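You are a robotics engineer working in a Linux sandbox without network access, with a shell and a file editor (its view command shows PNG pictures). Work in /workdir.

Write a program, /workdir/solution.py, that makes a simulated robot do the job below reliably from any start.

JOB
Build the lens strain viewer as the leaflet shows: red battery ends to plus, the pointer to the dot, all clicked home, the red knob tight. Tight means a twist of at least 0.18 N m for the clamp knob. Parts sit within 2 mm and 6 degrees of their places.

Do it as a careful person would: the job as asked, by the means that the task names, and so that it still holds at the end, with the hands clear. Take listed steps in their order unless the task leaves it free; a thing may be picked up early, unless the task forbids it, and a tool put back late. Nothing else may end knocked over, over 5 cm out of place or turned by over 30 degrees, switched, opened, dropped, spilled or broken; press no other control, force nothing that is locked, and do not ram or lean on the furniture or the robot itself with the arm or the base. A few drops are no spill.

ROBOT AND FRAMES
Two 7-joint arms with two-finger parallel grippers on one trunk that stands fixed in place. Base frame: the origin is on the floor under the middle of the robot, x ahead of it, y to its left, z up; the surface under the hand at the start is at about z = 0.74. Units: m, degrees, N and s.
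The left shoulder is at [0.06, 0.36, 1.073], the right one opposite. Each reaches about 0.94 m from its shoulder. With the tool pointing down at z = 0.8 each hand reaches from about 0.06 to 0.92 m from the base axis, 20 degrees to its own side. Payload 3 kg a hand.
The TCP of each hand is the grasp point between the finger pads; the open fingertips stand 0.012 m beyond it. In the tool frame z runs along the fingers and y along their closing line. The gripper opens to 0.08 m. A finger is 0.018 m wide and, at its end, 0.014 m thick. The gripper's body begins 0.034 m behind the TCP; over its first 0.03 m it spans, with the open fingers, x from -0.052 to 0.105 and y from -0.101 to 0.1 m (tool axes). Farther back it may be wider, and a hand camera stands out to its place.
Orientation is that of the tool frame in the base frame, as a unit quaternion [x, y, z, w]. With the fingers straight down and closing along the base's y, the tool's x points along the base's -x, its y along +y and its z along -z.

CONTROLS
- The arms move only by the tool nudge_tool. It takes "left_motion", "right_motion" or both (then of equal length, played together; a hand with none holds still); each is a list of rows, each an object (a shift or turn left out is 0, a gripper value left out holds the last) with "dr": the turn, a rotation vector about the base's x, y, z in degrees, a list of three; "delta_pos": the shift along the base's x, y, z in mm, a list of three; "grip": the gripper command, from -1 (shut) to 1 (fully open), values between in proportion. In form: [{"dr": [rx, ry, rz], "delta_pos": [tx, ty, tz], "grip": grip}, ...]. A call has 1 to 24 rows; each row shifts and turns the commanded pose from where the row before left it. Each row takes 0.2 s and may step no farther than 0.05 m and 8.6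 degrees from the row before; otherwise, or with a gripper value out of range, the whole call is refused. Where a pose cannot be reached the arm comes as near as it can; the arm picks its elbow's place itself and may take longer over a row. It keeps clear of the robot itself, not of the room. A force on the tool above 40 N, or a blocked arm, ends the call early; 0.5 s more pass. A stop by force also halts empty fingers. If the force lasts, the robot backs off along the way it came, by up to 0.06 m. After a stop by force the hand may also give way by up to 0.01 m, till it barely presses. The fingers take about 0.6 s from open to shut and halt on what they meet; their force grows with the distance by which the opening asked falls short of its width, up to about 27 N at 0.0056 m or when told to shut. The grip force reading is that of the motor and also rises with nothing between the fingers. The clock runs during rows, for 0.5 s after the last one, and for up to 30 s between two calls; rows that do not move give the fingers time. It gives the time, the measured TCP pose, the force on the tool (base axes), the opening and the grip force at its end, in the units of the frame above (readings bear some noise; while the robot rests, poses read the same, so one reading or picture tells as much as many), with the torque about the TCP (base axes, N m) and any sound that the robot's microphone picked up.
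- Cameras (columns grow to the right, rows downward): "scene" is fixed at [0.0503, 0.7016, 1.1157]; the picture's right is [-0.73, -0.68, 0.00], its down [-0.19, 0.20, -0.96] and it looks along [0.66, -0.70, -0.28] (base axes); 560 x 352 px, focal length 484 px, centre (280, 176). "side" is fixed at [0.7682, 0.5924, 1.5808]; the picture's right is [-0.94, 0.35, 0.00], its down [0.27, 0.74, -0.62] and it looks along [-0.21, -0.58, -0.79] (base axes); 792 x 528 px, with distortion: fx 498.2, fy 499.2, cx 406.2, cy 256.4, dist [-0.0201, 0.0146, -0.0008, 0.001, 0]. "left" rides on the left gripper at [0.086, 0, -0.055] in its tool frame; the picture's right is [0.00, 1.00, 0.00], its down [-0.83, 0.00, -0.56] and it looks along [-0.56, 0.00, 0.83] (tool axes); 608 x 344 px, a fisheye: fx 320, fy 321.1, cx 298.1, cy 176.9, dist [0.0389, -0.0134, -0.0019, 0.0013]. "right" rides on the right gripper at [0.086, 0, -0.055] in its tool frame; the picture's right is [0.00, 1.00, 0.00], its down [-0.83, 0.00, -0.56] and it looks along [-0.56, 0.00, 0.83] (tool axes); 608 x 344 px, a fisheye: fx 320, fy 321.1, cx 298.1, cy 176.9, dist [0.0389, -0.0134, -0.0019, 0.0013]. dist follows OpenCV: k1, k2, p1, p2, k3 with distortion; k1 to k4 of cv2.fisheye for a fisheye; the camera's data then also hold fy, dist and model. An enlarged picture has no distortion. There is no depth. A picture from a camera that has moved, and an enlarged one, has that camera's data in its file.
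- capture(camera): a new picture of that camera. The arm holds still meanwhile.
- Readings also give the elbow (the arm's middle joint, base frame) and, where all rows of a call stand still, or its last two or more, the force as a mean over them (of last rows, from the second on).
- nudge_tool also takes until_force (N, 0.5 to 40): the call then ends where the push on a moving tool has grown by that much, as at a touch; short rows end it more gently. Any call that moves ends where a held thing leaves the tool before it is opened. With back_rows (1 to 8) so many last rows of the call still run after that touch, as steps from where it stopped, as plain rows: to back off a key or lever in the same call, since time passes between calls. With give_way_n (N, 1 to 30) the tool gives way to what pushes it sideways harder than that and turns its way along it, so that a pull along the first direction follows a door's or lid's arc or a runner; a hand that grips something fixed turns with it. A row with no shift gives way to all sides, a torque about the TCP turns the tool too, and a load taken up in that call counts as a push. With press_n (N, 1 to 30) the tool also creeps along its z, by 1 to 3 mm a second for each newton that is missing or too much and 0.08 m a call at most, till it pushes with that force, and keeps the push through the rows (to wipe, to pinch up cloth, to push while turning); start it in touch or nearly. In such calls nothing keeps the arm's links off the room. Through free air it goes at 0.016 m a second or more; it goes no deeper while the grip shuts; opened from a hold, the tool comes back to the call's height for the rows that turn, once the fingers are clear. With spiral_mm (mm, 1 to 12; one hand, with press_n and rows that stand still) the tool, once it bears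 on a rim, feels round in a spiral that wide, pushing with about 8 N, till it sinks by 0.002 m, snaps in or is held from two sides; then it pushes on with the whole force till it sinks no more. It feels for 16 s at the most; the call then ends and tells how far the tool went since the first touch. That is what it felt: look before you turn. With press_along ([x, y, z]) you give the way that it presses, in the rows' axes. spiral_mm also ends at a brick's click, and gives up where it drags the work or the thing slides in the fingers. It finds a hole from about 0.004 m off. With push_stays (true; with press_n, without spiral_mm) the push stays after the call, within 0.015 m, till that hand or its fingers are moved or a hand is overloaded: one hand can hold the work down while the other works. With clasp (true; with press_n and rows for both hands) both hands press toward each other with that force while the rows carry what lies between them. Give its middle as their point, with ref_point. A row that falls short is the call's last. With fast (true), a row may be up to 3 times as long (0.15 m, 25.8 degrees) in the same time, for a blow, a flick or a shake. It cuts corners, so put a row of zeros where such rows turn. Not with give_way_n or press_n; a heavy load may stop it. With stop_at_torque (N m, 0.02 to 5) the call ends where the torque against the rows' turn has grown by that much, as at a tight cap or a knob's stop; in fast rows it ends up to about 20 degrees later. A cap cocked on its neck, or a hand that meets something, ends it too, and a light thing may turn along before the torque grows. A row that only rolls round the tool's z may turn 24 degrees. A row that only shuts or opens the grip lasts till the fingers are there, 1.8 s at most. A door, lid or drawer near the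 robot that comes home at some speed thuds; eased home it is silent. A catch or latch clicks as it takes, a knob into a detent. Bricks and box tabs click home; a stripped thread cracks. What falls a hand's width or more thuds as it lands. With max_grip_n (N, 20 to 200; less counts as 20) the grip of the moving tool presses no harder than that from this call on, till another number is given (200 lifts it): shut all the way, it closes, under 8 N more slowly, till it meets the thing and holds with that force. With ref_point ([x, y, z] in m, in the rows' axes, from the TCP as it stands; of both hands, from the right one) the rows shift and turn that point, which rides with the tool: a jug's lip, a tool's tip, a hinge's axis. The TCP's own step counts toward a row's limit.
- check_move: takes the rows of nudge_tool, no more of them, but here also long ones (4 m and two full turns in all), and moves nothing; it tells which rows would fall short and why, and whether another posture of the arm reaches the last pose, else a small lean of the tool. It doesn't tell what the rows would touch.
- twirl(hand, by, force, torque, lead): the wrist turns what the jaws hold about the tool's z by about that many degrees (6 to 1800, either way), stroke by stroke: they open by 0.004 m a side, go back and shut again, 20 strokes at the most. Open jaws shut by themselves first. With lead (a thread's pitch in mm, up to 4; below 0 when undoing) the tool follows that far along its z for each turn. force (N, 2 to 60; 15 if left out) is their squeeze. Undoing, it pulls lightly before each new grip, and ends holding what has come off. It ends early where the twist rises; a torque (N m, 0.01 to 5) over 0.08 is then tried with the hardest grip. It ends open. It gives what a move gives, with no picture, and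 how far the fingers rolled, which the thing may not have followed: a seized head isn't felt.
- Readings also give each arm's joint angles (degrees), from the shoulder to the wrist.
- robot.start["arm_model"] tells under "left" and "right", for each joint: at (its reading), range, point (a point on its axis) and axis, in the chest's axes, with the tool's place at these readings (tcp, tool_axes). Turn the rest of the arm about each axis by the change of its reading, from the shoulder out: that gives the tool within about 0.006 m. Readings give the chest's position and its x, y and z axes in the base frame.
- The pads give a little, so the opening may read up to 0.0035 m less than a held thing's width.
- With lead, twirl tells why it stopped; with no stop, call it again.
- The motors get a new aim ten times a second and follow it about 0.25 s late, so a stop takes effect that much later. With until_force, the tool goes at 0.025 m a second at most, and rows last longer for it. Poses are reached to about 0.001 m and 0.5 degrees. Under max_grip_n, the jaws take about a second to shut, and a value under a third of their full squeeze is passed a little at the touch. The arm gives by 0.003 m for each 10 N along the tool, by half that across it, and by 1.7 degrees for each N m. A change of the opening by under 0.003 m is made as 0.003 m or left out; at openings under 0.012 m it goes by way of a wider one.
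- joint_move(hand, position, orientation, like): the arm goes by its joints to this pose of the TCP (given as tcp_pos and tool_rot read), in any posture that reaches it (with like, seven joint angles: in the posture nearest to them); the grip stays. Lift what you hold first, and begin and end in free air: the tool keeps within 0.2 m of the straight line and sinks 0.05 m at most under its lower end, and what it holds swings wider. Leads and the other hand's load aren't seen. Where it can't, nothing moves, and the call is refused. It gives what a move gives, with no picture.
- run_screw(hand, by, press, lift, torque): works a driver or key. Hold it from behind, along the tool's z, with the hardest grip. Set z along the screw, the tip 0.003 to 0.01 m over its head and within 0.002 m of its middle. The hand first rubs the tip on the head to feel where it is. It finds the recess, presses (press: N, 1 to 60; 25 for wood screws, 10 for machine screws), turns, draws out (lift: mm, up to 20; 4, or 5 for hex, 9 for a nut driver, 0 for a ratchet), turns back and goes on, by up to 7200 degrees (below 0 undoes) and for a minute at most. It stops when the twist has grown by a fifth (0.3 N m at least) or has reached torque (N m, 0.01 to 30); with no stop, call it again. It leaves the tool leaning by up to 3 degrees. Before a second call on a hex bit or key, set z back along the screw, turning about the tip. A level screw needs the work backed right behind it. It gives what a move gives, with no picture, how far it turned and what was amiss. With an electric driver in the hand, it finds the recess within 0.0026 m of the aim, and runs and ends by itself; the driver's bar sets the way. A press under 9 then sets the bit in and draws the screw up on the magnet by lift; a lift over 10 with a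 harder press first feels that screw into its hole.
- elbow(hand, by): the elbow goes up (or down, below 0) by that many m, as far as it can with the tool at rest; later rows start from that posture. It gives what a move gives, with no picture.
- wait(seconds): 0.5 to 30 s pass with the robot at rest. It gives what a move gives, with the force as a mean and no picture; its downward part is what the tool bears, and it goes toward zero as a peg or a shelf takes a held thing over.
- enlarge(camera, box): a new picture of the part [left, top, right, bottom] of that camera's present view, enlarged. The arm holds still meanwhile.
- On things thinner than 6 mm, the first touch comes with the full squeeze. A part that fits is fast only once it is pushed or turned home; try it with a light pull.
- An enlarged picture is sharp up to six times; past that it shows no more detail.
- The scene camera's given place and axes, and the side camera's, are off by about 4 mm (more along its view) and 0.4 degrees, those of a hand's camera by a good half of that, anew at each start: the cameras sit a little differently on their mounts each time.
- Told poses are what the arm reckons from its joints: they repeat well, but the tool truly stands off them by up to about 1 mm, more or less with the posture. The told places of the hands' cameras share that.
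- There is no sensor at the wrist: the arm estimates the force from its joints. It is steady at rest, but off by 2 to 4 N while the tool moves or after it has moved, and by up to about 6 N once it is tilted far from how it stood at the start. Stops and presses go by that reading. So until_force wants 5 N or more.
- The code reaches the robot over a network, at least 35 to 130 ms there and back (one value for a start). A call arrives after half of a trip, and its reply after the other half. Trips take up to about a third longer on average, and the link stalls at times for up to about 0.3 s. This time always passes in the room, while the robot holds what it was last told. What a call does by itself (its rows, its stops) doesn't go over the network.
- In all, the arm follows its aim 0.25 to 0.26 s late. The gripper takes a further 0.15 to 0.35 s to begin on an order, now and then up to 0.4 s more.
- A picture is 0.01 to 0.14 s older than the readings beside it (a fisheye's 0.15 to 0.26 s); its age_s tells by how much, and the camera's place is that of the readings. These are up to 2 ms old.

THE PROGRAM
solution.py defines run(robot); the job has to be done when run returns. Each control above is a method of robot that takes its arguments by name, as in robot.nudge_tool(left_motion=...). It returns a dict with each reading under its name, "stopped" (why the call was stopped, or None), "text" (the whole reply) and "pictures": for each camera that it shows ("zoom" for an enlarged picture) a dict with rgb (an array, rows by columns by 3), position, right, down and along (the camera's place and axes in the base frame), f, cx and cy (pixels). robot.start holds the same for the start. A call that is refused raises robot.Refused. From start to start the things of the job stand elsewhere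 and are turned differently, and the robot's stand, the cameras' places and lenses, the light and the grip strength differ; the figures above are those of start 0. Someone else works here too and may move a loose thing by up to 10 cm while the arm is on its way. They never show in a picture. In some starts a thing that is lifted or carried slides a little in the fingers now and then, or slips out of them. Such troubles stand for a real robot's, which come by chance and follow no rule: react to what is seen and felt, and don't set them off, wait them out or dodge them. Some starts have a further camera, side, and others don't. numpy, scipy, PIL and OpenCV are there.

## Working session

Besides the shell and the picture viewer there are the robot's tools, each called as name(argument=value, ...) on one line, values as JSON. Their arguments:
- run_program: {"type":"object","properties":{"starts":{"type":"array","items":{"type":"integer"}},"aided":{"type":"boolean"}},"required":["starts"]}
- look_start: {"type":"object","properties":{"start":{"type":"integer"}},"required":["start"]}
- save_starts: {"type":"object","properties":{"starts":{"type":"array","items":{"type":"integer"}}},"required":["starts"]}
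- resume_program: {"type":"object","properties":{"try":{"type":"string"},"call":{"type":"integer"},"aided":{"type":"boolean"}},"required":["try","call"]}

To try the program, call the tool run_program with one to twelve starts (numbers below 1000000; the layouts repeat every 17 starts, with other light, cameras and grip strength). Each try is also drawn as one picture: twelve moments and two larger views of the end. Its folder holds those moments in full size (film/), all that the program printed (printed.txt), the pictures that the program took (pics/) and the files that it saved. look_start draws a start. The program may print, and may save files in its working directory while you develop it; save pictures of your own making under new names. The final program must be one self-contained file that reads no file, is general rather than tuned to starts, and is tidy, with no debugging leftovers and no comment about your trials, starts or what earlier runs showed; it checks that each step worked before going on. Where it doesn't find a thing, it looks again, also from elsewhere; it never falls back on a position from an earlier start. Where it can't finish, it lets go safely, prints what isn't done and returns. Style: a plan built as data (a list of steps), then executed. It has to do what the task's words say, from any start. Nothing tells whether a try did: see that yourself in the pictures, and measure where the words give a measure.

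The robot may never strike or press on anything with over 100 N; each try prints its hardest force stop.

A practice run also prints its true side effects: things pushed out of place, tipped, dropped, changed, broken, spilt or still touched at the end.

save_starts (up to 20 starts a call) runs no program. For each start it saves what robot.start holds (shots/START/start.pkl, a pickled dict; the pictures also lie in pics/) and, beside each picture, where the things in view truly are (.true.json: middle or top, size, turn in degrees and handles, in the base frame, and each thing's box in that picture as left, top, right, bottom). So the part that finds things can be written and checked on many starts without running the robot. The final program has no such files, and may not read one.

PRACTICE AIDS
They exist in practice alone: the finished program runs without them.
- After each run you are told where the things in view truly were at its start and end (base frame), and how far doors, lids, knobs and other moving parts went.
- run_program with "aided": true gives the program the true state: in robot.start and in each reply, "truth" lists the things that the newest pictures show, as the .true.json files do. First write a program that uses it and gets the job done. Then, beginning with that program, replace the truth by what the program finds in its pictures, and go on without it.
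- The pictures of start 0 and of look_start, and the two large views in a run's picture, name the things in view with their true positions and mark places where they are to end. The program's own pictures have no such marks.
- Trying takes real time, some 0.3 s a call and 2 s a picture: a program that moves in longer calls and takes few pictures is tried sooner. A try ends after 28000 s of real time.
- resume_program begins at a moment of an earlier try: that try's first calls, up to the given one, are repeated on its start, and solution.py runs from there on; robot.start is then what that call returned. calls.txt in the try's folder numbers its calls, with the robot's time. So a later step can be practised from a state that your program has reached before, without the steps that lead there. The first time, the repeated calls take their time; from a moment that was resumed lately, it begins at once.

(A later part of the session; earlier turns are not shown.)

```bash
cd /workdir && cat src/d_vision.py src/e_kinds.py
```

```text
# ---------------------------------------------------------------- pictures

class View:
    """An enlarged picture, which has no distortion, with the pose of its camera."""

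    def __init__(self, picture):
        u, _, vt = np.linalg.svd(np.c_[picture["right"], picture["down"], picture["along"]])
        self.T = pose(np.array(picture["position"]) * 1000, u @ vt)
        self.rgb = np.asarray(picture["rgb"])
        self.f, self.centre = picture["f"], np.array([picture["cx"], picture["cy"]]) - 0.5
        self.blurred, self.maps = {}, None
        self.tool, self.hand, self.cast = None, [], None

    @property
    def eye(self):
        return self.T[:3, 3]

    def project(self, points):
        p = (np.asarray(points, float) - self.eye) @ self.T[:3, :3]
        return self.centre + self.f * p[..., :2] / np.maximum(p[..., 2:], 1.0)

    def rays(self, pixels):
        p = (np.asarray(pixels, float) - self.centre) / self.f
        return unit(np.concatenate([p, np.ones_like(p[..., :1])], -1) @ self.T[:3, :3].T)

    def on_level(self, pixels, z):
        ray = self.rays(pixels)
        return self.eye + ray * (z - self.eye[2]) / np.minimum(ray[..., 2:], -0.05)

    def scale(self, points):
        """Pixels per mm at these points."""
        return self.f / np.maximum((np.asarray(points, float) - self.eye) @ self.T[:3, 2], 1.0)

    def holds(self, pixels, margin=3):
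        return ((pixels > margin) & (pixels < np.array(self.rgb.shape[1::-1]) - 1 - margin)).all(-1)

    def sample(self, pixels, blur=1.0):
        """Log colours at a two-dimensional array of pixels."""
        level = max(0, int(round(2 * np.log2(blur / 0.7))))
        if level not in self.blurred:
            smooth = cv2.GaussianBlur(self.rgb.astype(np.float32), (0, 0), 0.7 * 2 ** (level / 2))
            self.blurred[level] = np.log(smooth + 25)
        pixels = pixels.astype(np.float32)
        return cv2.remap(self.blurred[level], pixels[..., 0], pixels[..., 1], cv2.INTER_LINEAR,
                         borderMode=cv2.BORDER_REPLICATE)

    def colours(self):
        if self.maps is None:
            self.maps = colour_maps(self.rgb, self.cast)
            hidden = cv2.dilate(self.cover(self.hand), np.ones((21, 21), np.uint8))
            self.maps["seen"] = 1 - hidden.astype(np.float32)
        return self.maps

    def cover(self, bodies, colours=None):
        """The pixels on which the bodies, or their pieces of these colours, fall."""
        mask = np.zeros(self.rgb.shape[:2], np.uint8)
        for shape, T in bodies:
            for colour, piece in shape.pieces:
                points = apply(T, piece)
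                points = points[(points - self.eye) @ self.T[:3, 2] > 10]
                if len(points) and (colours is None or colour in colours):
                    cv2.fillConvexPoly(mask, cv2.convexHull(self.project(points).round().astype(np.int32)), 1)
        return mask

    def read(self, picture, points):
        """A map's values where a two-dimensional array of points falls; 0 outside the picture."""
        pixels = self.project(points).astype(np.float32)
        return cv2.remap(picture, pixels[..., 0], pixels[..., 1], cv2.INTER_LINEAR)


def ramp(value, none, full):
    return np.clip((value - none) / (full - none), 0, 1)


def tints(rgb):
    """Red over green, blue over green and brightness, as logarithms."""
    r, g, b = cv2.split(np.log(cv2.GaussianBlur(rgb.astype(np.float32), (0, 0), 1) + 4))
    return r - g, b - g, (r + g + b) / 3


def table_tint(rgb):
    """How a camera renders the green table, from a picture that shows much of it."""
    tint = np.stack(tints(rgb)[:2], -1).reshape(-1, 2)
    tint = tint[(tint[:, 0] < 0.07) & (tint[:, 1] < 0.02) & (tint.sum(1) < -0.08)]
    for reach in (0.15, 0.06, 0.03):
        tint = tint[np.linalg.norm(tint - np.median(tint, 0), axis=1) < reach]
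    return np.median(tint, 0)


def colour_maps(rgb, cast):
    """For each colour of the job, how well each pixel agrees with it, from 0 to 1."""
    red, blue, light = tints(rgb)
    red, blue = red - cast[0], blue - cast[1]
    glare = ramp(light, 5.35, 5.45)
    table = ramp(np.hypot(red - 0.01, blue + 0.01), 0.11, 0.06) * (1 - glare)
    wood = ramp(red - blue, 0.26, 0.36) * ramp(np.abs(red + 0.7 * blue - 0.13), 0.2, 0.12) * ramp(blue, -0.65, -0.5)
    sums = [cv2.GaussianBlur(cv2.resize(m, None, fx=0.125, fy=0.125, interpolation=cv2.INTER_AREA), (0, 0), 9)
            for m in (table * light + wood * (light - 0.25), table + wood)]
    ground = (sums[0] + 0.05 * (sums[0].sum() + 5) / (sums[1].sum() + 1)) / (sums[1] + 0.05)
    light = light - cv2.resize(ground, light.shape[::-1])
    grey = ramp(red, -0.12, -0.04) * ramp(blue, 0.36, 0.26) * ramp(red + blue, 0, 0.08)
    grey = (1 - table) * ramp(red - blue, 0.36, 0.26) * np.maximum(grey, glare)
    black = ramp(light + 0.3 * table, -0.35, -0.65) * ramp(np.hypot(red - 0.2, blue + 0.05), 0.42, 0.32)
    pale = np.maximum(ramp(light - 2.5 * (blue - red + 0.1), -0.15, 0.1), glare)
    return {"table": table * (1 - black), "wood": wood * ramp(light, -0.5, -0.2), "grey": grey,
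            "white": grey * pale, "dark": np.maximum(black, grey * (1 - pale)),
            "blue": ramp(blue, 0.25, 0.4) * ramp(blue - red, 0.2, 0.4),
            "red": ramp(red, 0.5, 0.7) * ramp(red + blue, 0.1, 0.35),
            "yellow": ramp(red + blue, -0.12, -0.25) * ramp(red, -0.02, 0.08) * ramp(blue, -0.25, -0.35),
            "green": ramp(red + blue, -0.15, -0.3) * ramp(red, 0.08, -0.02) * ramp(blue - 0.15 * red, -0.1, -0.18),
            "teal": ramp(red, -0.1, -0.25) * ramp(blue - 0.15 * red, -0.18, -0.1) * ramp(blue + 0.2 * red, 0.3, 0.2)}


def visible_edges(view, shape, T, others=()):
    """The points and directions, in the shape's frame, of the edges that the view should show."""
    points, ways = shape.edges(apply(inverse(T), view.eye))
    world = apply(T, points)
    keep = view.holds(view.project(world))
    keep[keep] = in_sight(world[keep], view.eye, [(shape, T), *others])
    if view.hand:
        keep[keep] = in_sight(world[keep], view.eye, view.hand, 0.5)
    return points[keep], ways[keep]


def match_edges(view, T, points, ways, width):
    """Seeks each edge point within `width` mm across its edge.

    Gives the pixels found, the unit directions across the edges and a weight for each, 0 where none shows.
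    """
    if len(points) == 0:
        return np.zeros((0, 2)), np.zeros((0, 2)), np.zeros(0)
    world = apply(T, points)
    pixels, scale = view.project(world), view.scale(world)
    along = unit(view.project(apply(T, points + 0.1 * ways)) - pixels)
    across = along[:, ::-1] * (1, -1)
    pitch = max(0.5, width * np.median(scale) / 10)
    count = int(np.ceil(max(width * np.median(scale), 1.5) / pitch)) + 2
    offsets = np.arange(-count, count + 1) * pitch
    line = pixels[:, None] + offsets[:, None] * across[:, None]
    spread = np.maximum(0.3 * scale, 1)[:, None, None] * along[:, None]
    colours = sum(view.sample(line + k * spread, 0.7 * pitch) for k in (-1, 0, 1)) / 3
    slope = np.linalg.norm(colours[:, 2:] - colours[:, :-2], axis=2) / (2 * pitch) * max(1.5, pitch)
    before, middle, after = slope[:, :-2], slope[:, 1:-1], slope[:, 2:]
    peaks = np.where((middle >= before) & (middle > after), middle, 0)
    best = (np.sqrt(peaks) * np.exp(-0.5 * (offsets[2:-2] / offsets[-3]) ** 2)).argmax(1)
    a, b, c, strength = (m[np.arange(len(best)), best] for m in (before, middle, after, peaks))
    offset = offsets[2:-2][best] + pitch * np.clip(0.5 * (a - c) / np.minimum(a - 2 * b + c, -1e-6), -0.5, 0.5)
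    return pixels + offset[:, None] * across, across, np.clip((strength - 0.02) / 0.06, 0, 1)


Match = namedtuple("Match", "T share surplus")  # the share of the expected edges found; their length less the missing


def fit(shape, start, views, widths=(3, 1.5, 0.8, 0.4), leeway=(20, 20, 20, 30, 30, 30), axes=None, others=(),
        riding=None):
    """Moves a shape from `start` onto its edges in the views.

    `leeway` tells how far the pose may be off, along and about `axes` (else the base's). With `riding`,
    one pose for each view, the shape's pose is meant relative to these.
    """
    axes = np.eye(3) if axes is None else axes[:3, :3]
    riding = riding or [np.eye(4)] * len(views)
    stiffness = 1 / np.array(leeway, float) ** 2
    state, share = np.zeros(6), 0.0

    def placed(v):
        return pose(start[:3, 3] + axes @ v[:3], twist(np.r_[0, 0, 0, axes @ v[3:]])[:3, :3] @ start[:3, :3])

    grain = np.median([1 / view.scale(apply(base @ start, shape.middle)) for view, base in zip(views, riding)])
    for width in np.maximum(widths, 2.5 * grain):
        T = placed(state)
        edges = [visible_edges(view, shape, base @ T, others) for view, base in zip(views, riding)]
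        if sum(len(points) for points, _ in edges) < 12:
            return Match(T, 0.0, 0.0)
        for _ in range(2):
            T = placed(state)
            found = [match_edges(view, base @ T, *e, width) for view, base, e in zip(views, riding, edges)]
            weight = np.concatenate([f[2] for f in found])

            def misses(v):
                parts = []
                for view, base, (points, _), (pixels, across, _) in zip(views, riding, edges, found):
                    world = apply(base @ placed(v), points)
                    parts.append(((view.project(world) - pixels) * across).sum(1) / view.scale(world))
                return np.concatenate(parts)

            miss = misses(state)
            slopes = np.stack([(misses(state + 0.01 * e) - miss) / 0.01 for e in np.eye(6)], 1)
            step = np.zeros(6)
            for spread in (0.6, 0.4, 0.25, 0.25):
                w = weight / (1 + ((miss + slopes @ step) / (spread * width)) ** 2) ** 2 / max(width, 0.7) ** 2
                step = -np.linalg.solve(slopes.T @ (slopes * w[:, None]) + np.diag(stiffness),
                                        slopes.T @ (w * miss) + stiffness * state)
            state = state + step
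            share = np.mean(np.minimum(2 * weight, 1) * (np.abs(miss + slopes @ step) < max(0.45, 0.35 * width)))
    return Match(placed(state), share, (2 * share - 1) * len(miss) * shape.step)



# ---------------------------------------------------------------- what is known of each part beforehand

def facings(count):
    """Poses whose z axes cover the sphere, the upright ones first, each with a level y axis."""
    k = np.arange(count) + 0.5
    tilts, yaws = np.degrees(np.arccos(1 - 2 * k / count)), 137.508 * k
    return [np.eye(4), turn(Y, 180)] + [turn(Z, yaw) @ turn(Y, tilt) for yaw, tilt in zip(yaws, tilts)]


def spun(period, leans, step=8):
    """Poses of a flat or long thing, at any heading."""
    return [turn(Z, yaw) @ lean for lean in leans for yaw in np.arange(0, period, step)]


# The fingers close across a part's z axis, or `endwise` along it, on a point that lies `depth` beyond the TCP.
# A grasp with a price under 20 may build the part in; the others serve only to move it.
Grasp = namedtuple("Grasp", "point width depth price endwise", defaults=[False])


def grasps(width, depth, prices):
    """Grasps on the axis, at the heights for which prices are given."""
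    return [Grasp((0, 0, height), width, depth, price) for height, price in prices.items()]


@dataclass
class Kind:
    name: str
    shape: Shape
    poses: list            # how it may lie, for the search in the pictures
    grasps: list
    spin: float = 15       # the turn about z from one closing line to the next
    period: float = 0      # the turn about z after which it fits its seat again; 0 for any
    rests: tuple = (0, 90)  # the tilts of z at which it can be set down, best first
    hollows: tuple = ()    # (x, z, radius) of openings, through which anything may show

    @property
    def round(self):
        return self.spin < 90

    @property
    def colours(self):
        return {solid.colour for solid in self.shape.solids} - {None}


ANY_WAY = facings(150)
FLAT = [np.eye(4), turn(X, 20), turn(X, -20), turn(Y, 12), turn(Y, -12), turn(X, 180)]
KINDS = {kind.name: kind for kind in (
    Kind("battery", BATTERY, spun(180, [turn(Y, tilt) for tilt in (90, 72, 108, 55, 125)]) + [np.eye(4)],
         grasps(14, 7.5, {0: 0, 4: 8, -4: 8, 10: 20, -10: 20, 17: 28, -17: 28})
         + [Grasp((0, y, 0), 50, 7.5, 35 + abs(y), True) for y in (0, -3, 3, -6, 6)], rests=(90,)),
    Kind("cover", COVER, spun(180, FLAT, 6),
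         [Grasp((x, 0, 13.5), 8, 6, abs(x)) for x in (0, -12, 12)], 180, 180, (0,)),
    Kind("dimmer knob", DIMMER, ANY_WAY, grasps(24, 6, {9: 0, 12: 8, 6: 20}), period=360),
    Kind("lamp", LAMP, ANY_WAY, grasps(26, 6, {8: 0, 10.5: 8, 4.5: 20}), period=180),
    Kind("diffuser cup", CUP, ANY_WAY, grasps(46, 6, {16: 0, 21: 8, 9: 20})),
    Kind("teal ring", TEAL, ANY_WAY, grasps(55, 6, {8: 0, 10.5: 8, 4: 20}), hollows=((0, 13, 20), (0, 0, 21))),
    Kind("column", COLUMN, spun(90, [np.eye(4)]) + spun(360, [turn(Y, 88)], 5),
         grasps(10, 6, {107: 0}) + grasps(16, 6, {70: 15}), 90, 90, (90,)),
    Kind("filter arm", ARM, spun(360, FLAT[:3] + FLAT[5:]), grasps(25.2, 6, {17: 0}), 180, 360, (0,),
         ((68, 0, 22), (68, 10, 22))),
    Kind("clamp knob", CLAMP, ANY_WAY, grasps(28, 6, {10: 0, 12.5: 8, 7.5: 20})),
    Kind("yellow ring", YELLOW, ANY_WAY, grasps(52, 6, {15.5: 0, 17: 8, 11: 20}), hollows=((0, 19, 18), (0, 0, 18))),
    Kind("eyepiece", EYEPIECE, ANY_WAY, grasps(48, 3, {27.5: 0}) + grasps(44, 6, {14: 20}),
         hollows=((0, 19, 15), (0, 0, 14))))}


def kind_of(name):
    return KINDS[name.rstrip(" 12")]
```

```bash
cd /workdir && cat src/f_find.py
```

```text
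# ---------------------------------------------------------------- finding things in pictures

def grid(xs, ys, zs):
    return np.stack(np.meshgrid(xs, ys, zs, indexing="ij"), -1).reshape(-1, 3)


def outline(half_x, half_y, z, count=6):
    """Points on a level rectangle."""
    points = grid(np.linspace(-half_x, half_x, count), np.linspace(-half_y, half_y, count), [z])
    return points[(np.abs(points[:, :2]) > (half_x - 1, half_y - 1)).any(1)]


def sweep(views, probes, around, spans, turned):
    """Seeks the level pose near `around` at which the probes, (colour, sign, points), agree best with the views."""
    def agreement(places, yaw):
        total = 0
        for colour, sign, points in probes:
            points = places[:, None] + apply(turn(Z, yaw), points)
            hits = sum(view.read((2 * view.colours()[colour] - 1) * view.colours()["seen"], points) for view in views)
            seen = sum(view.read(view.colours()["seen"], points) for view in views)
            total = total + sign * (hits / (seen + 0.2)).mean(1)
        return total / len(probes)

    place, yaw = around[:3, 3], heading(around[:3, 0])
    for spans, turned, step, turn_step in ((spans, turned, 10, 6), ((9, 9), 6, 2, 1.5)):
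        places = place + grid(*(np.arange(-span, span + 1, step) for span in spans), [0])
        yaws = yaw + np.arange(-turned, turned + 0.1, turn_step)
        scores = np.array([agreement(places, each) for each in yaws])
        k, j = np.unravel_index(scores.argmax(), scores.shape)
        place, yaw = places[j], yaws[k]
    return shift(*place) @ turn(Z, yaw), scores.max()


def likeness(view, kind, bodies, site=None):
    """A map that is 1 on the part's colours, -1 on the ground, and 0 where known bodies leave the matter open."""
    maps = view.colours()
    own = np.max([maps[colour] for colour in kind.colours], 0)
    ground = np.max([maps[colour] for colour in {"table", "wood", "white"} - kind.colours], 0)
    blind = view.cover(bodies, kind.colours | {"print"})
    if site is not None:
        around = site + np.r_[outline(kind.shape.reach / 2, kind.shape.reach / 2, 0, 3), np.zeros((1, 3))]
        standing = [body for body in bodies if body[0] not in (LEFT_BOARD, RIGHT_BOARD)]
        blind |= view.cover([body for body in standing if not in_sight(around, view.eye, [body], -2).all()])
    seen = maps["seen"] * (1 - cv2.dilate(blind, np.ones((5, 5), np.uint8)))
    return (own - ground) * seen, seen


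def sites(views, kind, bodies, area, height, count=4):
    """The places at a height over a polygon of the table where most of the part's colour lies."""
    low, step = area.min(0) - 20, 3
    xs, ys = (np.arange(a, b, step) for a, b in zip(low, area.max(0) + 20))
    ground = grid(xs, ys, [TABLE_HEIGHT + height]).reshape(len(xs), len(ys), 3)
    own, seen = 0, 0
    for view in views:
        like, open_to_view = likeness(view, kind, bodies)
        own, seen = own + view.read(np.maximum(like, 0), ground), seen + view.read(open_to_view, ground)
    inside = cv2.fillConvexPoly(np.zeros(own.shape, np.uint8), ((area - low) / step)[:, ::-1].astype(np.int32), 1)
    own = (own / (seen + 0.5)) ** 2 * cv2.dilate(inside, np.ones((7, 7), np.uint8))
    spread = kind.shape.reach / 2 / step
    density = cv2.GaussianBlur(own, (0, 0), spread) - 0.7 * cv2.GaussianBlur(own, (0, 0), 2 * spread)
    peaks = (density == cv2.dilate(density, np.ones((7, 7), np.uint8))) & (density > 0.01)
    return ground[peaks][np.argsort(-density[peaks])[:count]]


class Window:
    """A view's likeness map round a site, redrawn on a plane that faces the camera, to try outlines on."""

    def __init__(self, view, kind, bodies, site, leeway):
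        self.kind, self.eye, self.plane = kind, view.eye, frame(site, site - view.eye)
        self.pitch = kind.shape.reach / 22
        self.half, self.slack = 30, int(np.ceil(1.5 * leeway / self.pitch))
        ticks = np.arange(-self.half - self.slack, self.half + self.slack + 1) * self.pitch
        points = apply(self.plane, grid(ticks, ticks, [0])).reshape(len(ticks), len(ticks), 3).swapaxes(0, 1)
        like, seen = likeness(view, kind, bodies, site)
        blur = max(0.4 * self.pitch * view.scale(site), 0.5)
        self.like = view.read(cv2.GaussianBlur(like, (0, 0), blur), points)
        self.weight = view.read(seen, points)[self.slack:-self.slack, self.slack:-self.slack].mean()

    def draw(self, canvas, points, value):
        p, eye = apply(inverse(self.plane), points), apply(inverse(self.plane), self.eye)
        pixels = p[:, :2] * eye[2] / (eye[2] - p[:, 2:]) / self.pitch + self.half
        cv2.fillConvexPoly(canvas, cv2.convexHull((pixels * 8).astype(np.int32)), value, cv2.LINE_8, 3)

    def scores(self, T, shifts):
        """How well the part's outline at the pose fits, for each shift of that pose."""
        body = np.zeros((2 * self.half + 1,) * 2, np.float32)
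        for colour, piece in self.kind.shape.pieces:
            if colour:
                self.draw(body, apply(T, piece), 1)
        body = cv2.blur(body, (2, 2), anchor=(0, 0)) * cv2.blur(body, (2, 2))
        template = 2 * body - cv2.dilate(body, np.ones((7, 7), np.uint8))
        for x, z, radius in self.kind.hollows:
            middle = apply(T, (x, 0, z))
            if ((self.eye - middle) @ T[:3, 2] > 0) == (z > 0):
                self.draw(template, apply(T, mark(disc(radius), x, 0, z)), 0)
        match = cv2.matchTemplate(self.like, template, cv2.TM_CCORR) / np.abs(template).sum()
        at = (shifts @ self.plane[:3, :2] / self.pitch + self.slack).astype(np.float32)
        return cv2.remap(match, at[None, :, 0], at[None, :, 1], cv2.INTER_LINEAR)[0]


def outlines_at(site, views, kind, bodies, leeway=14):
    """The poses near a site at which the part's outline fits the views, best first, with their scores."""
    windows = [Window(view, kind, bodies, site, leeway) for view in views if view.holds(view.project(site))]
    windows = sorted((w for w in windows if w.weight > 0.3), key=lambda w: -w.weight)[:4]
    if not windows:
        return []
    weight = max(sum(w.weight for w in windows), 1.2)

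    def best(axes, shifts):
        T = shift(*site) @ axes @ shift(*-kind.shape.middle)
        lowest = min(apply(T, piece)[:, 2].min() for _, piece in kind.shape.pieces) + shifts[:, 2]
        scores = sum(w.scores(T, shifts) for w in windows) / weight - 0.03 * np.maximum(TABLE_HEIGHT - 1 - lowest, 0)
        return scores.max(), axes, shifts[scores.argmax()]

    ticks = np.arange(-leeway, leeway + 1, 2.0)
    everywhere = grid(ticks, ticks, ticks)
    found = sorted((best(axes, everywhere) for axes in kind.poses), key=lambda f: -f[0])
    chosen = []
    for score, axes, by in found:
        alike = [angle(axes[:3, 2], other[:3, 2]) if kind.round else apart(axes, other)[1] for _, other, _ in chosen]
        if min(alike, default=180) > 30 and score > found[0][0] - 0.12 and len(chosen) < 4:
            chosen.append((score, axes, by))
    near, refined = grid(*[np.arange(-3, 3.1, 0.75)] * 3), []
    for _, axes, by in chosen:
        turns = grid((-6, 0, 6), (-6, 0, 6), [0] if kind.round else (-3, 0, 3))
        score, axes, by = max((best(axes @ twist(np.r_[0, 0, 0, v]), by + near) for v in turns), key=lambda f: f[0])
        refined.append((shift(*site + by) @ axes @ shift(*-kind.shape.middle), score))
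    return sorted(refined, key=lambda f: -f[1])


def stripe(views, T, z, bodies):
    """The heading and the contrast of the brightest radial stripe on a face of the dimmer knob; None if not in sight."""
    middle, out = apply(T, (0, 0, z)), T[:3, 2] * (1 if z else -1)
    views = [view for view in views if angle(view.eye - middle, out) < 82 and view.holds(view.project(middle), 20)
             and in_sight(middle[None] + out, view.eye, bodies + view.hand)[0]]
    if not views:
        return None

    def light(view, points):
        return view.sample(view.project(apply(T, points))).mean(2)

    along, across, headings = np.arange(3, 9.5, 0.5), np.arange(-3, 3.05, 0.1), np.arange(0, 360, 2.0)
    spokes = np.stack([apply(turn(Z, a), grid(along, [0], [z])) for a in headings])
    shine = np.mean([light(view, spokes) for view in views], 0)
    shine = np.quantile(shine - np.median(shine, 0), 0.3, axis=1)
    found = headings[cv2.GaussianBlur(np.tile(shine, 3), (0, 0), 3).ravel()[180:360].argmax()]
    band = apply(turn(Z, found), grid(along, across, [z])).reshape(len(along), len(across), 3)
    slopes, strengths = [], []
    for view, side in product(views, (1, -1)):
        rise = side * np.gradient(light(view, band), axis=1)
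        weights = np.maximum(rise - 0.6 * rise.max(1, keepdims=True), 1e-9)
        slopes.append(theilslopes(weights @ across / weights.sum(1), along)[0])
        strengths.append(rise.max(1).min() ** 2 + 1e-9)
    return found + np.degrees(np.arctan(np.average(slopes, weights=strengths))), shine.max()


def pins(views, T, bodies):
    """The heading of the lamp's pins, or None. They are measured against its body in each view on its own."""
    places = [fit(LAMP, T, [view], (1.2, 0.6, 0.4), (1, 1, 1, 0.1, 0.1, 0.1), others=bodies).T for view in views]
    best = max((fit(PINS, turn(Z, a), views, (1.2, 0.6, 0.4), (0.05, 0.05, 0.3, 0.1, 0.1, 10), others=[(LAMP, T), *bodies],
                    riding=places) for a in range(0, 180, 15)), key=lambda match: match.surplus)
    return heading(best.T[:3, 0]) if best.surplus > 8 else None


def keyed(views, kind, T, bodies):
    """The pose turned about its z so that the pointer or the pins lie as the views show; None if they don't show."""
    spin = 0
    if kind.shape is DIMMER:
        found = stripe(views, T, 16.2, bodies)
        spin = found[0] if found and found[1] > 0.1 else None
    elif kind.shape is LAMP:
        spin = pins(views, T, bodies)
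    return None if spin is None else T @ turn(Z, spin)


def paintwork(views, kind, T, bodies):
    """From -1 to 1, how well the colours on the part agree with the end of it that the pose has on top."""
    if kind.shape is DIMMER:
        faces = [(sign, stripe(views, T, z, bodies)) for sign, z in ((1, 16), (-1, 0))]
        return np.clip(sum(sign * (2 * ramp(face[1], 0.08, 0.2) - 1) for sign, face in faces if face), -1, 1)
    votes = [0.0]
    for solid in kind.shape.solids[:2] if len(kind.colours) > 1 else ():
        other, = kind.colours - {solid.colour}
        points = apply(T, solid.surface(2))
        for view in views:
            shown = points[in_sight(points, view.eye, [(kind.shape, T), *bodies, *view.hand], -0.1)]
            if len(shown) > 8:
                votes.append(view.read(view.colours()[solid.colour] - 3 * view.colours()[other], shown[None]).mean())
    return np.clip(np.mean(votes), -1, 1)


def settle(views, kind, starts, bodies, widths=(4, 2.5, 1.5, 0.8, 0.5)):
    """Fits the part from each start and keeps the best fit; a round part is then tried end over end, too."""
    def fitted(T):
        return fit(kind.shape, T, views, widths, (6, 6, 6, 12, 12, 12), others=bodies)

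    matches = sorted(map(fitted, starts), key=lambda m: -m.surplus)[:2]
    if kind.round:
        over = shift(*kind.shape.middle) @ turn(Y, 180) @ shift(*-kind.shape.middle)
        matches += [fitted(match.T @ over) for match in matches]
    most = max(abs(match.surplus) for match in matches) + 1e-6
    return max(matches, key=lambda m: m.surplus / most + 0.4 * paintwork(views, kind, m.T, bodies))


def seek(views, kind, bodies, places):
    """The best fit of the part at any of the places, or None."""
    middle, rated = kind.shape.middle, []
    for site in places:
        outlines = outlines_at(site, views, kind, bodies)
        if not outlines or outlines[0][1] < 0.25:
            continue
        there = shift(*apply(outlines[0][0], middle))
        tilts = [turn(Z, yaw) @ turn(Y, tilt) for tilt in (24, 50, 90) for yaw in range(0, 360, 60)]
        usual = [there @ turn(Y, kind.rests[0]) @ shift(*-middle)] * kind.round
        match = settle(views, kind, [T for T, _ in outlines] + usual, bodies)
        if kind.round and match.share < 0.75 and outlines[0][1] > 0.5:
            match = settle(views, kind, [match.T] + [there @ tilt @ shift(*-middle) for tilt in tilts], bodies)
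        rated.append((outlines[0][1] + match.share, match))
        if rated[-1][0] > 1.45:
            break
    score, match = max(rated, key=lambda r: r[0], default=(0, None))
    return match if score > 0.95 and match.share > 0.45 else None


HOUSING_PROBES = [("white", 1, outline(61, 80, 0)), ("white", -1, outline(86, 107, -38))]
BOARD_PROBES = [("wood", 1, outline(116, 116, 0, 8)), ("wood", -1, outline(137, 137, -12, 8))]
LEAFLET_PROBES = [("grey", 1, apply(turn(Y, 27), grid([0], np.linspace(-200, 200, 11), (8, 40)))),
                  ("table", 1, grid([-12], np.linspace(-200, 200, 11), [0])),
                  ("grey", 1, apply(turn(Y, 27), grid([0], (-203, 203), (8, 25, 45)))),
                  ("table", 1, grid((-5, 5), (-222, 222), [0]))]


def find_housing(views, riders):
    """The housing's pose, or None. The riders are the bodies built onto it, in its frame."""
    T, score = sweep(views, HOUSING_PROBES, shift(600, 0, TABLE_HEIGHT + 38), (260, 260), 90)
    matches = [fit(HOUSING, start, views, (8, 5, 3, 1.5), (9, 9, 4, 1, 1, 5), others=[(s, start @ at) for s, at in riders])
               for start in (T, T @ turn(Z, 180))]
    best = max(matches, key=lambda match: match.share)
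    level = shift(*best.T[:2, 3], TABLE_HEIGHT + 38) @ turn(Z, heading(best.T[:3, 0]))
    return level if score > 0.3 and best.share > 0.6 else None


def find_board(views, shape, around):
    T, score = sweep(views, BOARD_PROBES, around, (130, 130), 42)
    return fit(shape, T, views, (3, 1.5, 0.8), (9, 9, 0.1, 0.01, 0.01, 5)).T if score > 0.4 else None


def find_leaflet(views, around):
    T, score = sweep(views, LEAFLET_PROBES, around, (120, 220), 36)
    return T if score > 0.3 else None


def table_outline(views):
    """The convex outline of as much of the green table as the views show."""
    corners = []
    for view in views:
        green = cv2.erode(np.uint8(view.colours()["table"] * view.colours()["seen"] > 0.7), np.ones((9, 9), np.uint8))
        patches, _ = cv2.findContours(green, cv2.RETR_EXTERNAL, cv2.CHAIN_APPROX_SIMPLE)
        corners += [view.on_level(p[:, 0], TABLE_HEIGHT)[:, :2] for p in patches if cv2.contourArea(p) > 8000]
    return cv2.convexHull(np.concatenate(corners).astype(np.float32))[:, 0]
```

```bash
cd /workdir && cat src/g_arm.py src/h_room.py
```

```text
# ---------------------------------------------------------------- an arm

class Trouble(Exception):
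    """A move or a step did not go as planned."""


class Lost(Trouble):
    """A trouble against which another attempt won't help."""


STILL = {"delta_pos": [0, 0, 0]}
Load = namedtuple("Load", "name shape T width")  # a held part, its pose in the tool frame, its width between the fingers


class Chain:
    """The joints of one arm. Its postures keep the elbow near its highest."""
    READINESS = np.array([1, 1, 0.05, 1, 0.5, 1, 1])

    def __init__(self, model, chest):
        self.at = np.array(model["at"])
        self.low, self.high = np.array(model["range"]).T
        self.low[3] = 22
        self.points = apply(chest, np.array(model["point"]) * 1000)
        self.axes = unit(model["axis"]) @ chest[:3, :3].T
        x, _, z = model["tool_axes"]
        self.tool = chest @ frame(np.array(model["tcp"]) * 1000, z, np.array(x))

    def forward(self, joints):
        """The tool's pose, and a point on the axis and the axis of each joint."""
        turns = Rotation.from_rotvec(self.axes * np.radians(joints - self.at)[:, None]).as_matrix()
        T, points, axes = np.eye(4), np.empty((7, 3)), np.empty((7, 3))
        for k, (p, R) in enumerate(zip(self.points, turns)):
            points[k], axes[k] = T[:3, :3] @ p + T[:3, 3], T[:3, :3] @ self.axes[k]
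            T = T @ pose(p - R @ p, R)
        return T @ self.tool, points, axes

    def guess(self, goal):
        joints = np.array([0, 20, 0, 105, 0, 60, 0.0])
        joints[0] = heading(goal[:3, 3] - self.points[0]) * np.sign(self.axes[0, 2])
        joints[6] = wrap(heading(goal[:3, 1]) - heading(self.forward(joints)[0][:3, 1])) * np.sign(self.axes[6, 2])
        return joints

    def solve(self, goal, slack=6, near=None):
        """The joint angles for a tool pose, or None where a joint would have less than that slack."""
        joints = self.guess(goal) if near is None else np.array(near)
        for _ in range(40):
            T, points, axes = self.forward(joints)
            miss = np.r_[(goal[:3, 3] - T[:3, 3]) / 300, cv2.Rodrigues(goal[:3, :3] @ T[:3, :3].T)[0].ravel()]
            if np.abs(miss).max() < 0.003:
                middle = (self.low + self.high) / 2
                joints = wrap(joints - middle) + middle
                return joints if self.slack(joints) > slack else None
            J = np.c_[np.cross(axes, T[:3, 3] - points) / 300, axes].T
            step = np.degrees(self.READINESS * (np.linalg.solve(J * self.READINESS @ J.T + 1e-3 * np.eye(6), miss) @ J))
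            joints += step * min(1, 20 / np.abs(step).max())
        return None

    def slack(self, joints):
        return np.minimum(joints - self.low, self.high - joints).min()

    def links(self, joints):
        """Centres and radii of balls that cover the elbow, the forearm and the wrist."""
        tool, points, axes = self.forward(joints)
        elbow = [points[3] + 65 * axes[3], points[3] - 65 * axes[3]]
        forearm = np.linspace(points[3], points[4], 6)
        wrist = [points[5] + 70 * axes[5], points[5] - 55 * axes[5], apply(tool, (0, 0, -210))]
        return np.r_[elbow, forearm, wrist], np.r_[np.full(8, 68), 58, 58, 58]


class Arm:
    """One arm with its gripper and camera.

    `aim` follows the pose that the arm was last told to hold, `mount` is how far the camera sits off its told place.
    """

    def __init__(self, link, side):
        self.link, self.side = link, side
        self.out = 1 if side == "left" else -1
        start = link.robot.start
        chest = pose(np.array(start["chest position"]) * 1000, np.array(start["chest axes"]).T)
        self.chain = Chain(start["arm_model"][side], chest)
        self.lens = start["pictures"][side]
        self.mount, self.cast = np.eye(4), None
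        self.aim = self.tool
        self.load = None

    def reading(self, name):
        return np.array(self.link.reading[f"{self.side}_{name}"], float)

    @property
    def tool(self):
        return pose(self.reading("tcp_pos") * 1000, Rotation.from_quat(self.reading("tool_rot")).as_matrix())

    @property
    def joints(self):
        return self.reading("joint angles")

    @property
    def gap(self):
        return float(self.reading("finger_gap")) * 1000

    @property
    def holds(self):
        return self.load is not None and self.gap > self.load.width / 2

    def nudge(self, rows, **options):
        """Plays rows; gives the reason of an early end, or None."""
        for first in range(0, len(rows), 24):
            self.link.call("nudge_tool", **{f"{self.side}_motion": rows[first:first + 24]}, **options)
            if self.link.reading["stopped"]:
                self.aim = self.tool
                return self.link.reading["stopped"]
        return None

    def rows_through(self, poses, step):
        rows, here = [], self.aim
        for goal in poses:
            move = np.r_[goal[:3, 3] - here[:3, 3], untwist(goal @ inverse(here))[3:]]
            count = int(np.ceil(max(np.linalg.norm(move[:3]) / step, np.linalg.norm(move[3:]) / 8, 1e-6)))
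            rows += [{"delta_pos": list(move[:3] / count), "dr": list(move[3:] / count)}] * count
            here = goal
        return rows

    def follow(self, poses, step=40, **options):
        """Moves through the poses; gives the reason of an early end, or None."""
        rows = self.rows_through(poses, step)
        self.aim = poses[-1]
        return self.nudge(rows, **options)

    def move(self, poses, step=40, **options):
        """Moves through free air and makes sure of the arrival."""
        for _ in range(3):
            stop = self.follow(poses, step, **options)
            if stop:
                raise Trouble(f"the {self.side} arm was stopped: {stop}")
            distance, turned = apart(self.tool, poses[-1])
            if distance < 2.5 and turned < 1.5:
                return
            self.aim, poses = self.tool, poses[-1:]
            if distance > 25 or turned > 8:
                break
        raise Trouble(f"the {self.side} arm fell short of its pose")

    def swing(self, joints, goal):
        """Goes by the joints to a pose in free air, in the given posture."""
        self.link.call("joint_move", hand=self.side, position=list(goal[:3, 3] / 1000), like=list(joints),
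                       orientation=list(Rotation.from_matrix(goal[:3, :3]).as_quat()))
        self.aim = goal
        if self.link.reading["stopped"] or apart(self.tool, goal)[0] > 10:
            self.aim = self.tool
            raise Trouble(f"the {self.side} arm was stopped: {self.link.reading['stopped']}")

    def slide(self, by, step=10, **options):
        return self.follow([shift(*by) @ self.aim], step, **options)

    def trim(self, goal, within=0.3, free=None, tries=5):
        """Works off what the arm misses of a pose close by, but for a miss along `free`."""
        for attempt in range(tries):
            miss = goal[:3, 3] - self.tool[:3, 3]
            spin = untwist(goal @ inverse(self.tool))[3:]
            across = miss if free is None else miss - free * (miss @ free)
            if np.linalg.norm(across) < within and np.linalg.norm(miss) < 1.2 and np.linalg.norm(spin) < 0.5:
                return
            gain = 1.0 if attempt == 0 and np.linalg.norm(miss) > 1.5 else 0.7
            axes = twist(np.r_[0, 0, 0, gain * spin])[:3, :3] @ self.aim[:3, :3]
            self.follow([pose(self.aim[:3, 3] + gain * miss, axes)], 5)

    def rest(self, rows=2):
        self.nudge([STILL] * rows)

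    def feel(self, by, force=7, step=2):
        """Slides till the push grows by that force; tells whether it did."""
        stop = self.slide(by, step, until_force=force)
        if self.load and not self.holds:
            raise Trouble(f"the {self.load.name} slipped out of the fingers")
        return stop is not None

    def press(self, enough):
        """Pushes down ever harder, till that is enough or the push is 31 N; tells whether it was enough.

        Under load the arm gives outward about its shoulder, which would jam the part, so it is steered against that.
        """
        if enough():
            return True
        self.rest(2)
        start, idle = self.tool[:3, 3], self.reading("force")
        out = (start - self.chain.points[0]) * (1, 1, 0)
        way = -Z - out * (self.chain.points[0, 2] - start[2]) / (out @ out)
        for _ in range(16):
            force = self.reading("force")
            if enough() or np.linalg.norm(force) > 31:
                break
            aside = 0.7 * (start - self.tool[:3, 3] + 0.25 * (force - idle)) * (1, 1, 0)
            rows = self.rows_through([shift(*2 * way + aside) @ self.aim], 1.2)
            self.aim = shift(*2 * way + aside) @ self.aim
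            self.nudge(rows + [STILL] * 2)
        self.follow([pose(self.tool[:3, 3], self.aim[:3, :3])], 3)
        return enough()

    def open_to(self, gap):
        self.nudge([{"grip": float(np.clip(gap / 40 - 1, -1, 1))}])

    def look(self, point, radius):
        """An enlarged picture of what lies within the radius of a point."""
        lens = self.lens
        p = apply(inverse(self.tool @ LENS @ self.mount), point)
        off = np.arctan2(np.hypot(p[0], p[1]), p[2])
        bent = off * (1 + sum(k * off ** (2 * i + 2) for i, k in enumerate(lens["dist"])))
        middle = np.array([lens["cx"], lens["cy"]]) + lens["f"] * bent * unit(p[:2])
        size = np.array(lens["rgb"].shape[1::-1], float)
        middle = np.clip(middle, 12, size - 12)
        half = np.minimum(max(45, lens["f"] * np.arctan(radius / np.linalg.norm(p))), np.minimum(middle, size - middle))
        box = [float(v) for v in np.r_[middle - half, middle + half].round(2)]
        picture = self.link.robot.enlarge(camera=self.side, box=box)["pictures"]["zoom"]
        view = View(picture)
        view.tool = pose(self.tool[:3, 3], (view.T @ inverse(LENS))[:3, :3])
        view.T = view.tool @ LENS @ self.mount
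        if self.cast is None:
            self.cast = table_tint(view.rgb)
        view.hand, view.cast = fingers(view.tool, self.gap), self.cast
        return view


class Link:
    """The robot, its newest readings and the number of clicks that it has heard."""

    def __init__(self, robot):
        self.robot, self.reading, self.clicks = robot, robot.start, 0

    def call(self, name, **arguments):
        try:
            self.reading = getattr(self.robot, name)(**arguments)
        except self.robot.Refused as refusal:
            raise Trouble(f"{name} was refused: {refusal}") from None
        self.clicks += any(word in str(self.reading.get("heard")) for word in ("snap", "click"))
        return self.reading



# ---------------------------------------------------------------- the room and the ways through it

class Room:
    """What is known to stand on the table, as (shape, pose) by name, the table's outline and the parts built in."""

    def __init__(self):
        self.things, self.area, self.built = {}, None, []

    def bodies(self, *but):
        return [body for name, body in self.things.items() if name not in but]

    def place(self, name):
        return self.things[name][1]

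    def middle(self, name):
        return apply(self.place(name), self.things[name][0].middle)

    def riders(self):
        """The built parts as bodies in the housing's frame."""
        return [(self.things[name][0], inverse(self.place("housing")) @ self.place(name)) for name in self.built]

    def put_housing(self, T):
        self.things.update({name: (shape, T @ at) for name, (shape, at) in zip(self.built, self.riders())})
        self.things["housing"] = (HOUSING, T)

    def space(self, points, *but, limit=22):
        """How far each point is from anything. Whatever lies to the sides of the table counts as a wall."""
        space = np.minimum(clearance(points, self.bodies(*but), limit), points[:, 2] - TABLE_HEIGHT)
        if self.area is None:
            return space
        return np.minimum(space, np.minimum(points[:, 1] - self.area[:, 1].min(), self.area[:, 1].max() - points[:, 1]))

    def hand_space(self, tool, gap, *but):
        """The least space round the fingers, or round the palm, which is to keep 3 mm farther off."""
        space = self.space(apply(tool, finger_points(gap)), *but).min()
        return space if space < 0 else min(space, self.space(apply(tool, PALM.points), *but).min() - 3)

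    def load_space(self, arm, tool):
        return self.space(apply(tool @ arm.load.T, arm.load.shape.points)).min() if arm.load else np.inf

    def arm_space(self, arm, joints):
        centres, radii = arm.chain.links(joints)
        return (self.space(centres, limit=90) - radii).min()

    def posture(self, arm, tool):
        """The joint angles with which the arm reaches the pose and keeps clear, or None."""
        joints = arm.chain.solve(tool)
        return joints if joints is not None and self.arm_space(arm, joints) > 5 else None

    def route(self, arm, goal):
        """The lowest clear way to the goal: the pose to rise to, the pose to sink from, and the postures for them.

        Both poses are above any loose part, so that one which is not on record is not struck.
        """
        def space(tool):
            return min(self.hand_space(tool, arm.gap), self.load_space(arm, tool))

        points = np.r_[finger_points(arm.gap), PALM.points]
        if arm.load:
            points = np.r_[points, apply(arm.load.T, arm.load.shape.points)]
        ups = [max(0, TABLE_HEIGHT + 52 - apply(T, points)[:, 2].min()) for T in (arm.aim, goal)]
        for rise in (0, 15, 30, 50, 75, 105, 140, 180, 230, 290):
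            height = min(arm.aim[2, 3], goal[2, 3]) + rise
            first, last = (shift(z=max(up, height - T[2, 3])) @ T for up, T in zip(ups, (arm.aim, goal)))
            ends = arm.chain.solve(first, -3, arm.joints), arm.chain.solve(last, 2)
            if ends[0] is None or ends[1] is None:
                continue
            count = int(max(np.abs(ends[1] - ends[0]).max() / 8, apart(first, last)[0] / 20)) + 2
            down = [blend(last, goal, share) for share in (0.25, 0.5, 0.75)]
            if all(space(arm.chain.forward(joints)[0]) > 12 and self.arm_space(arm, joints) > 0
                   for joints in np.linspace(*ends, count)) \
                    and all(space(tool) > min(3, space(goal) - 0.5) for tool in down):
                return first, last, ends
        raise Trouble(f"the {arm.side} arm has no clear way")

    def vantages(self, arm, point, distance, count, *but, pitches=(0, -14, 16)):
        """Tool poses, with little travel between them, from which the camera sees a point from different sides."""
        around = point + grid((-8, 8), (-8, 8), [4])
        options = []
        for pitch in pitches:
            for yaw in range(0, 360, 20):
                tool = looking_at(point, distance, yaw, pitch)
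                eye = apply(tool, LENS[:3, 3])
                joints = self.posture(arm, tool) if self.hand_space(tool, 80) > 13 else None
                if joints is not None and arm.chain.slack(joints) > 10:
                    shown = in_sight(around, eye, self.bodies(*but)).mean()
                    options.append((tool, joints, eye - point, 100 * shown - abs(pitch - pitches[0]) / 3))
        chosen, joints = [], arm.joints
        while options and len(chosen) < count:
            scores = [worth - np.abs(other - joints).max() / 8 + min([55] + [angle(way, c[2]) for c in chosen])
                      for _, other, way, worth in options]
            chosen.append(options.pop(int(np.argmax(scores))))
            joints = chosen[-1][1]
        return [option[0] for option in chosen]
```

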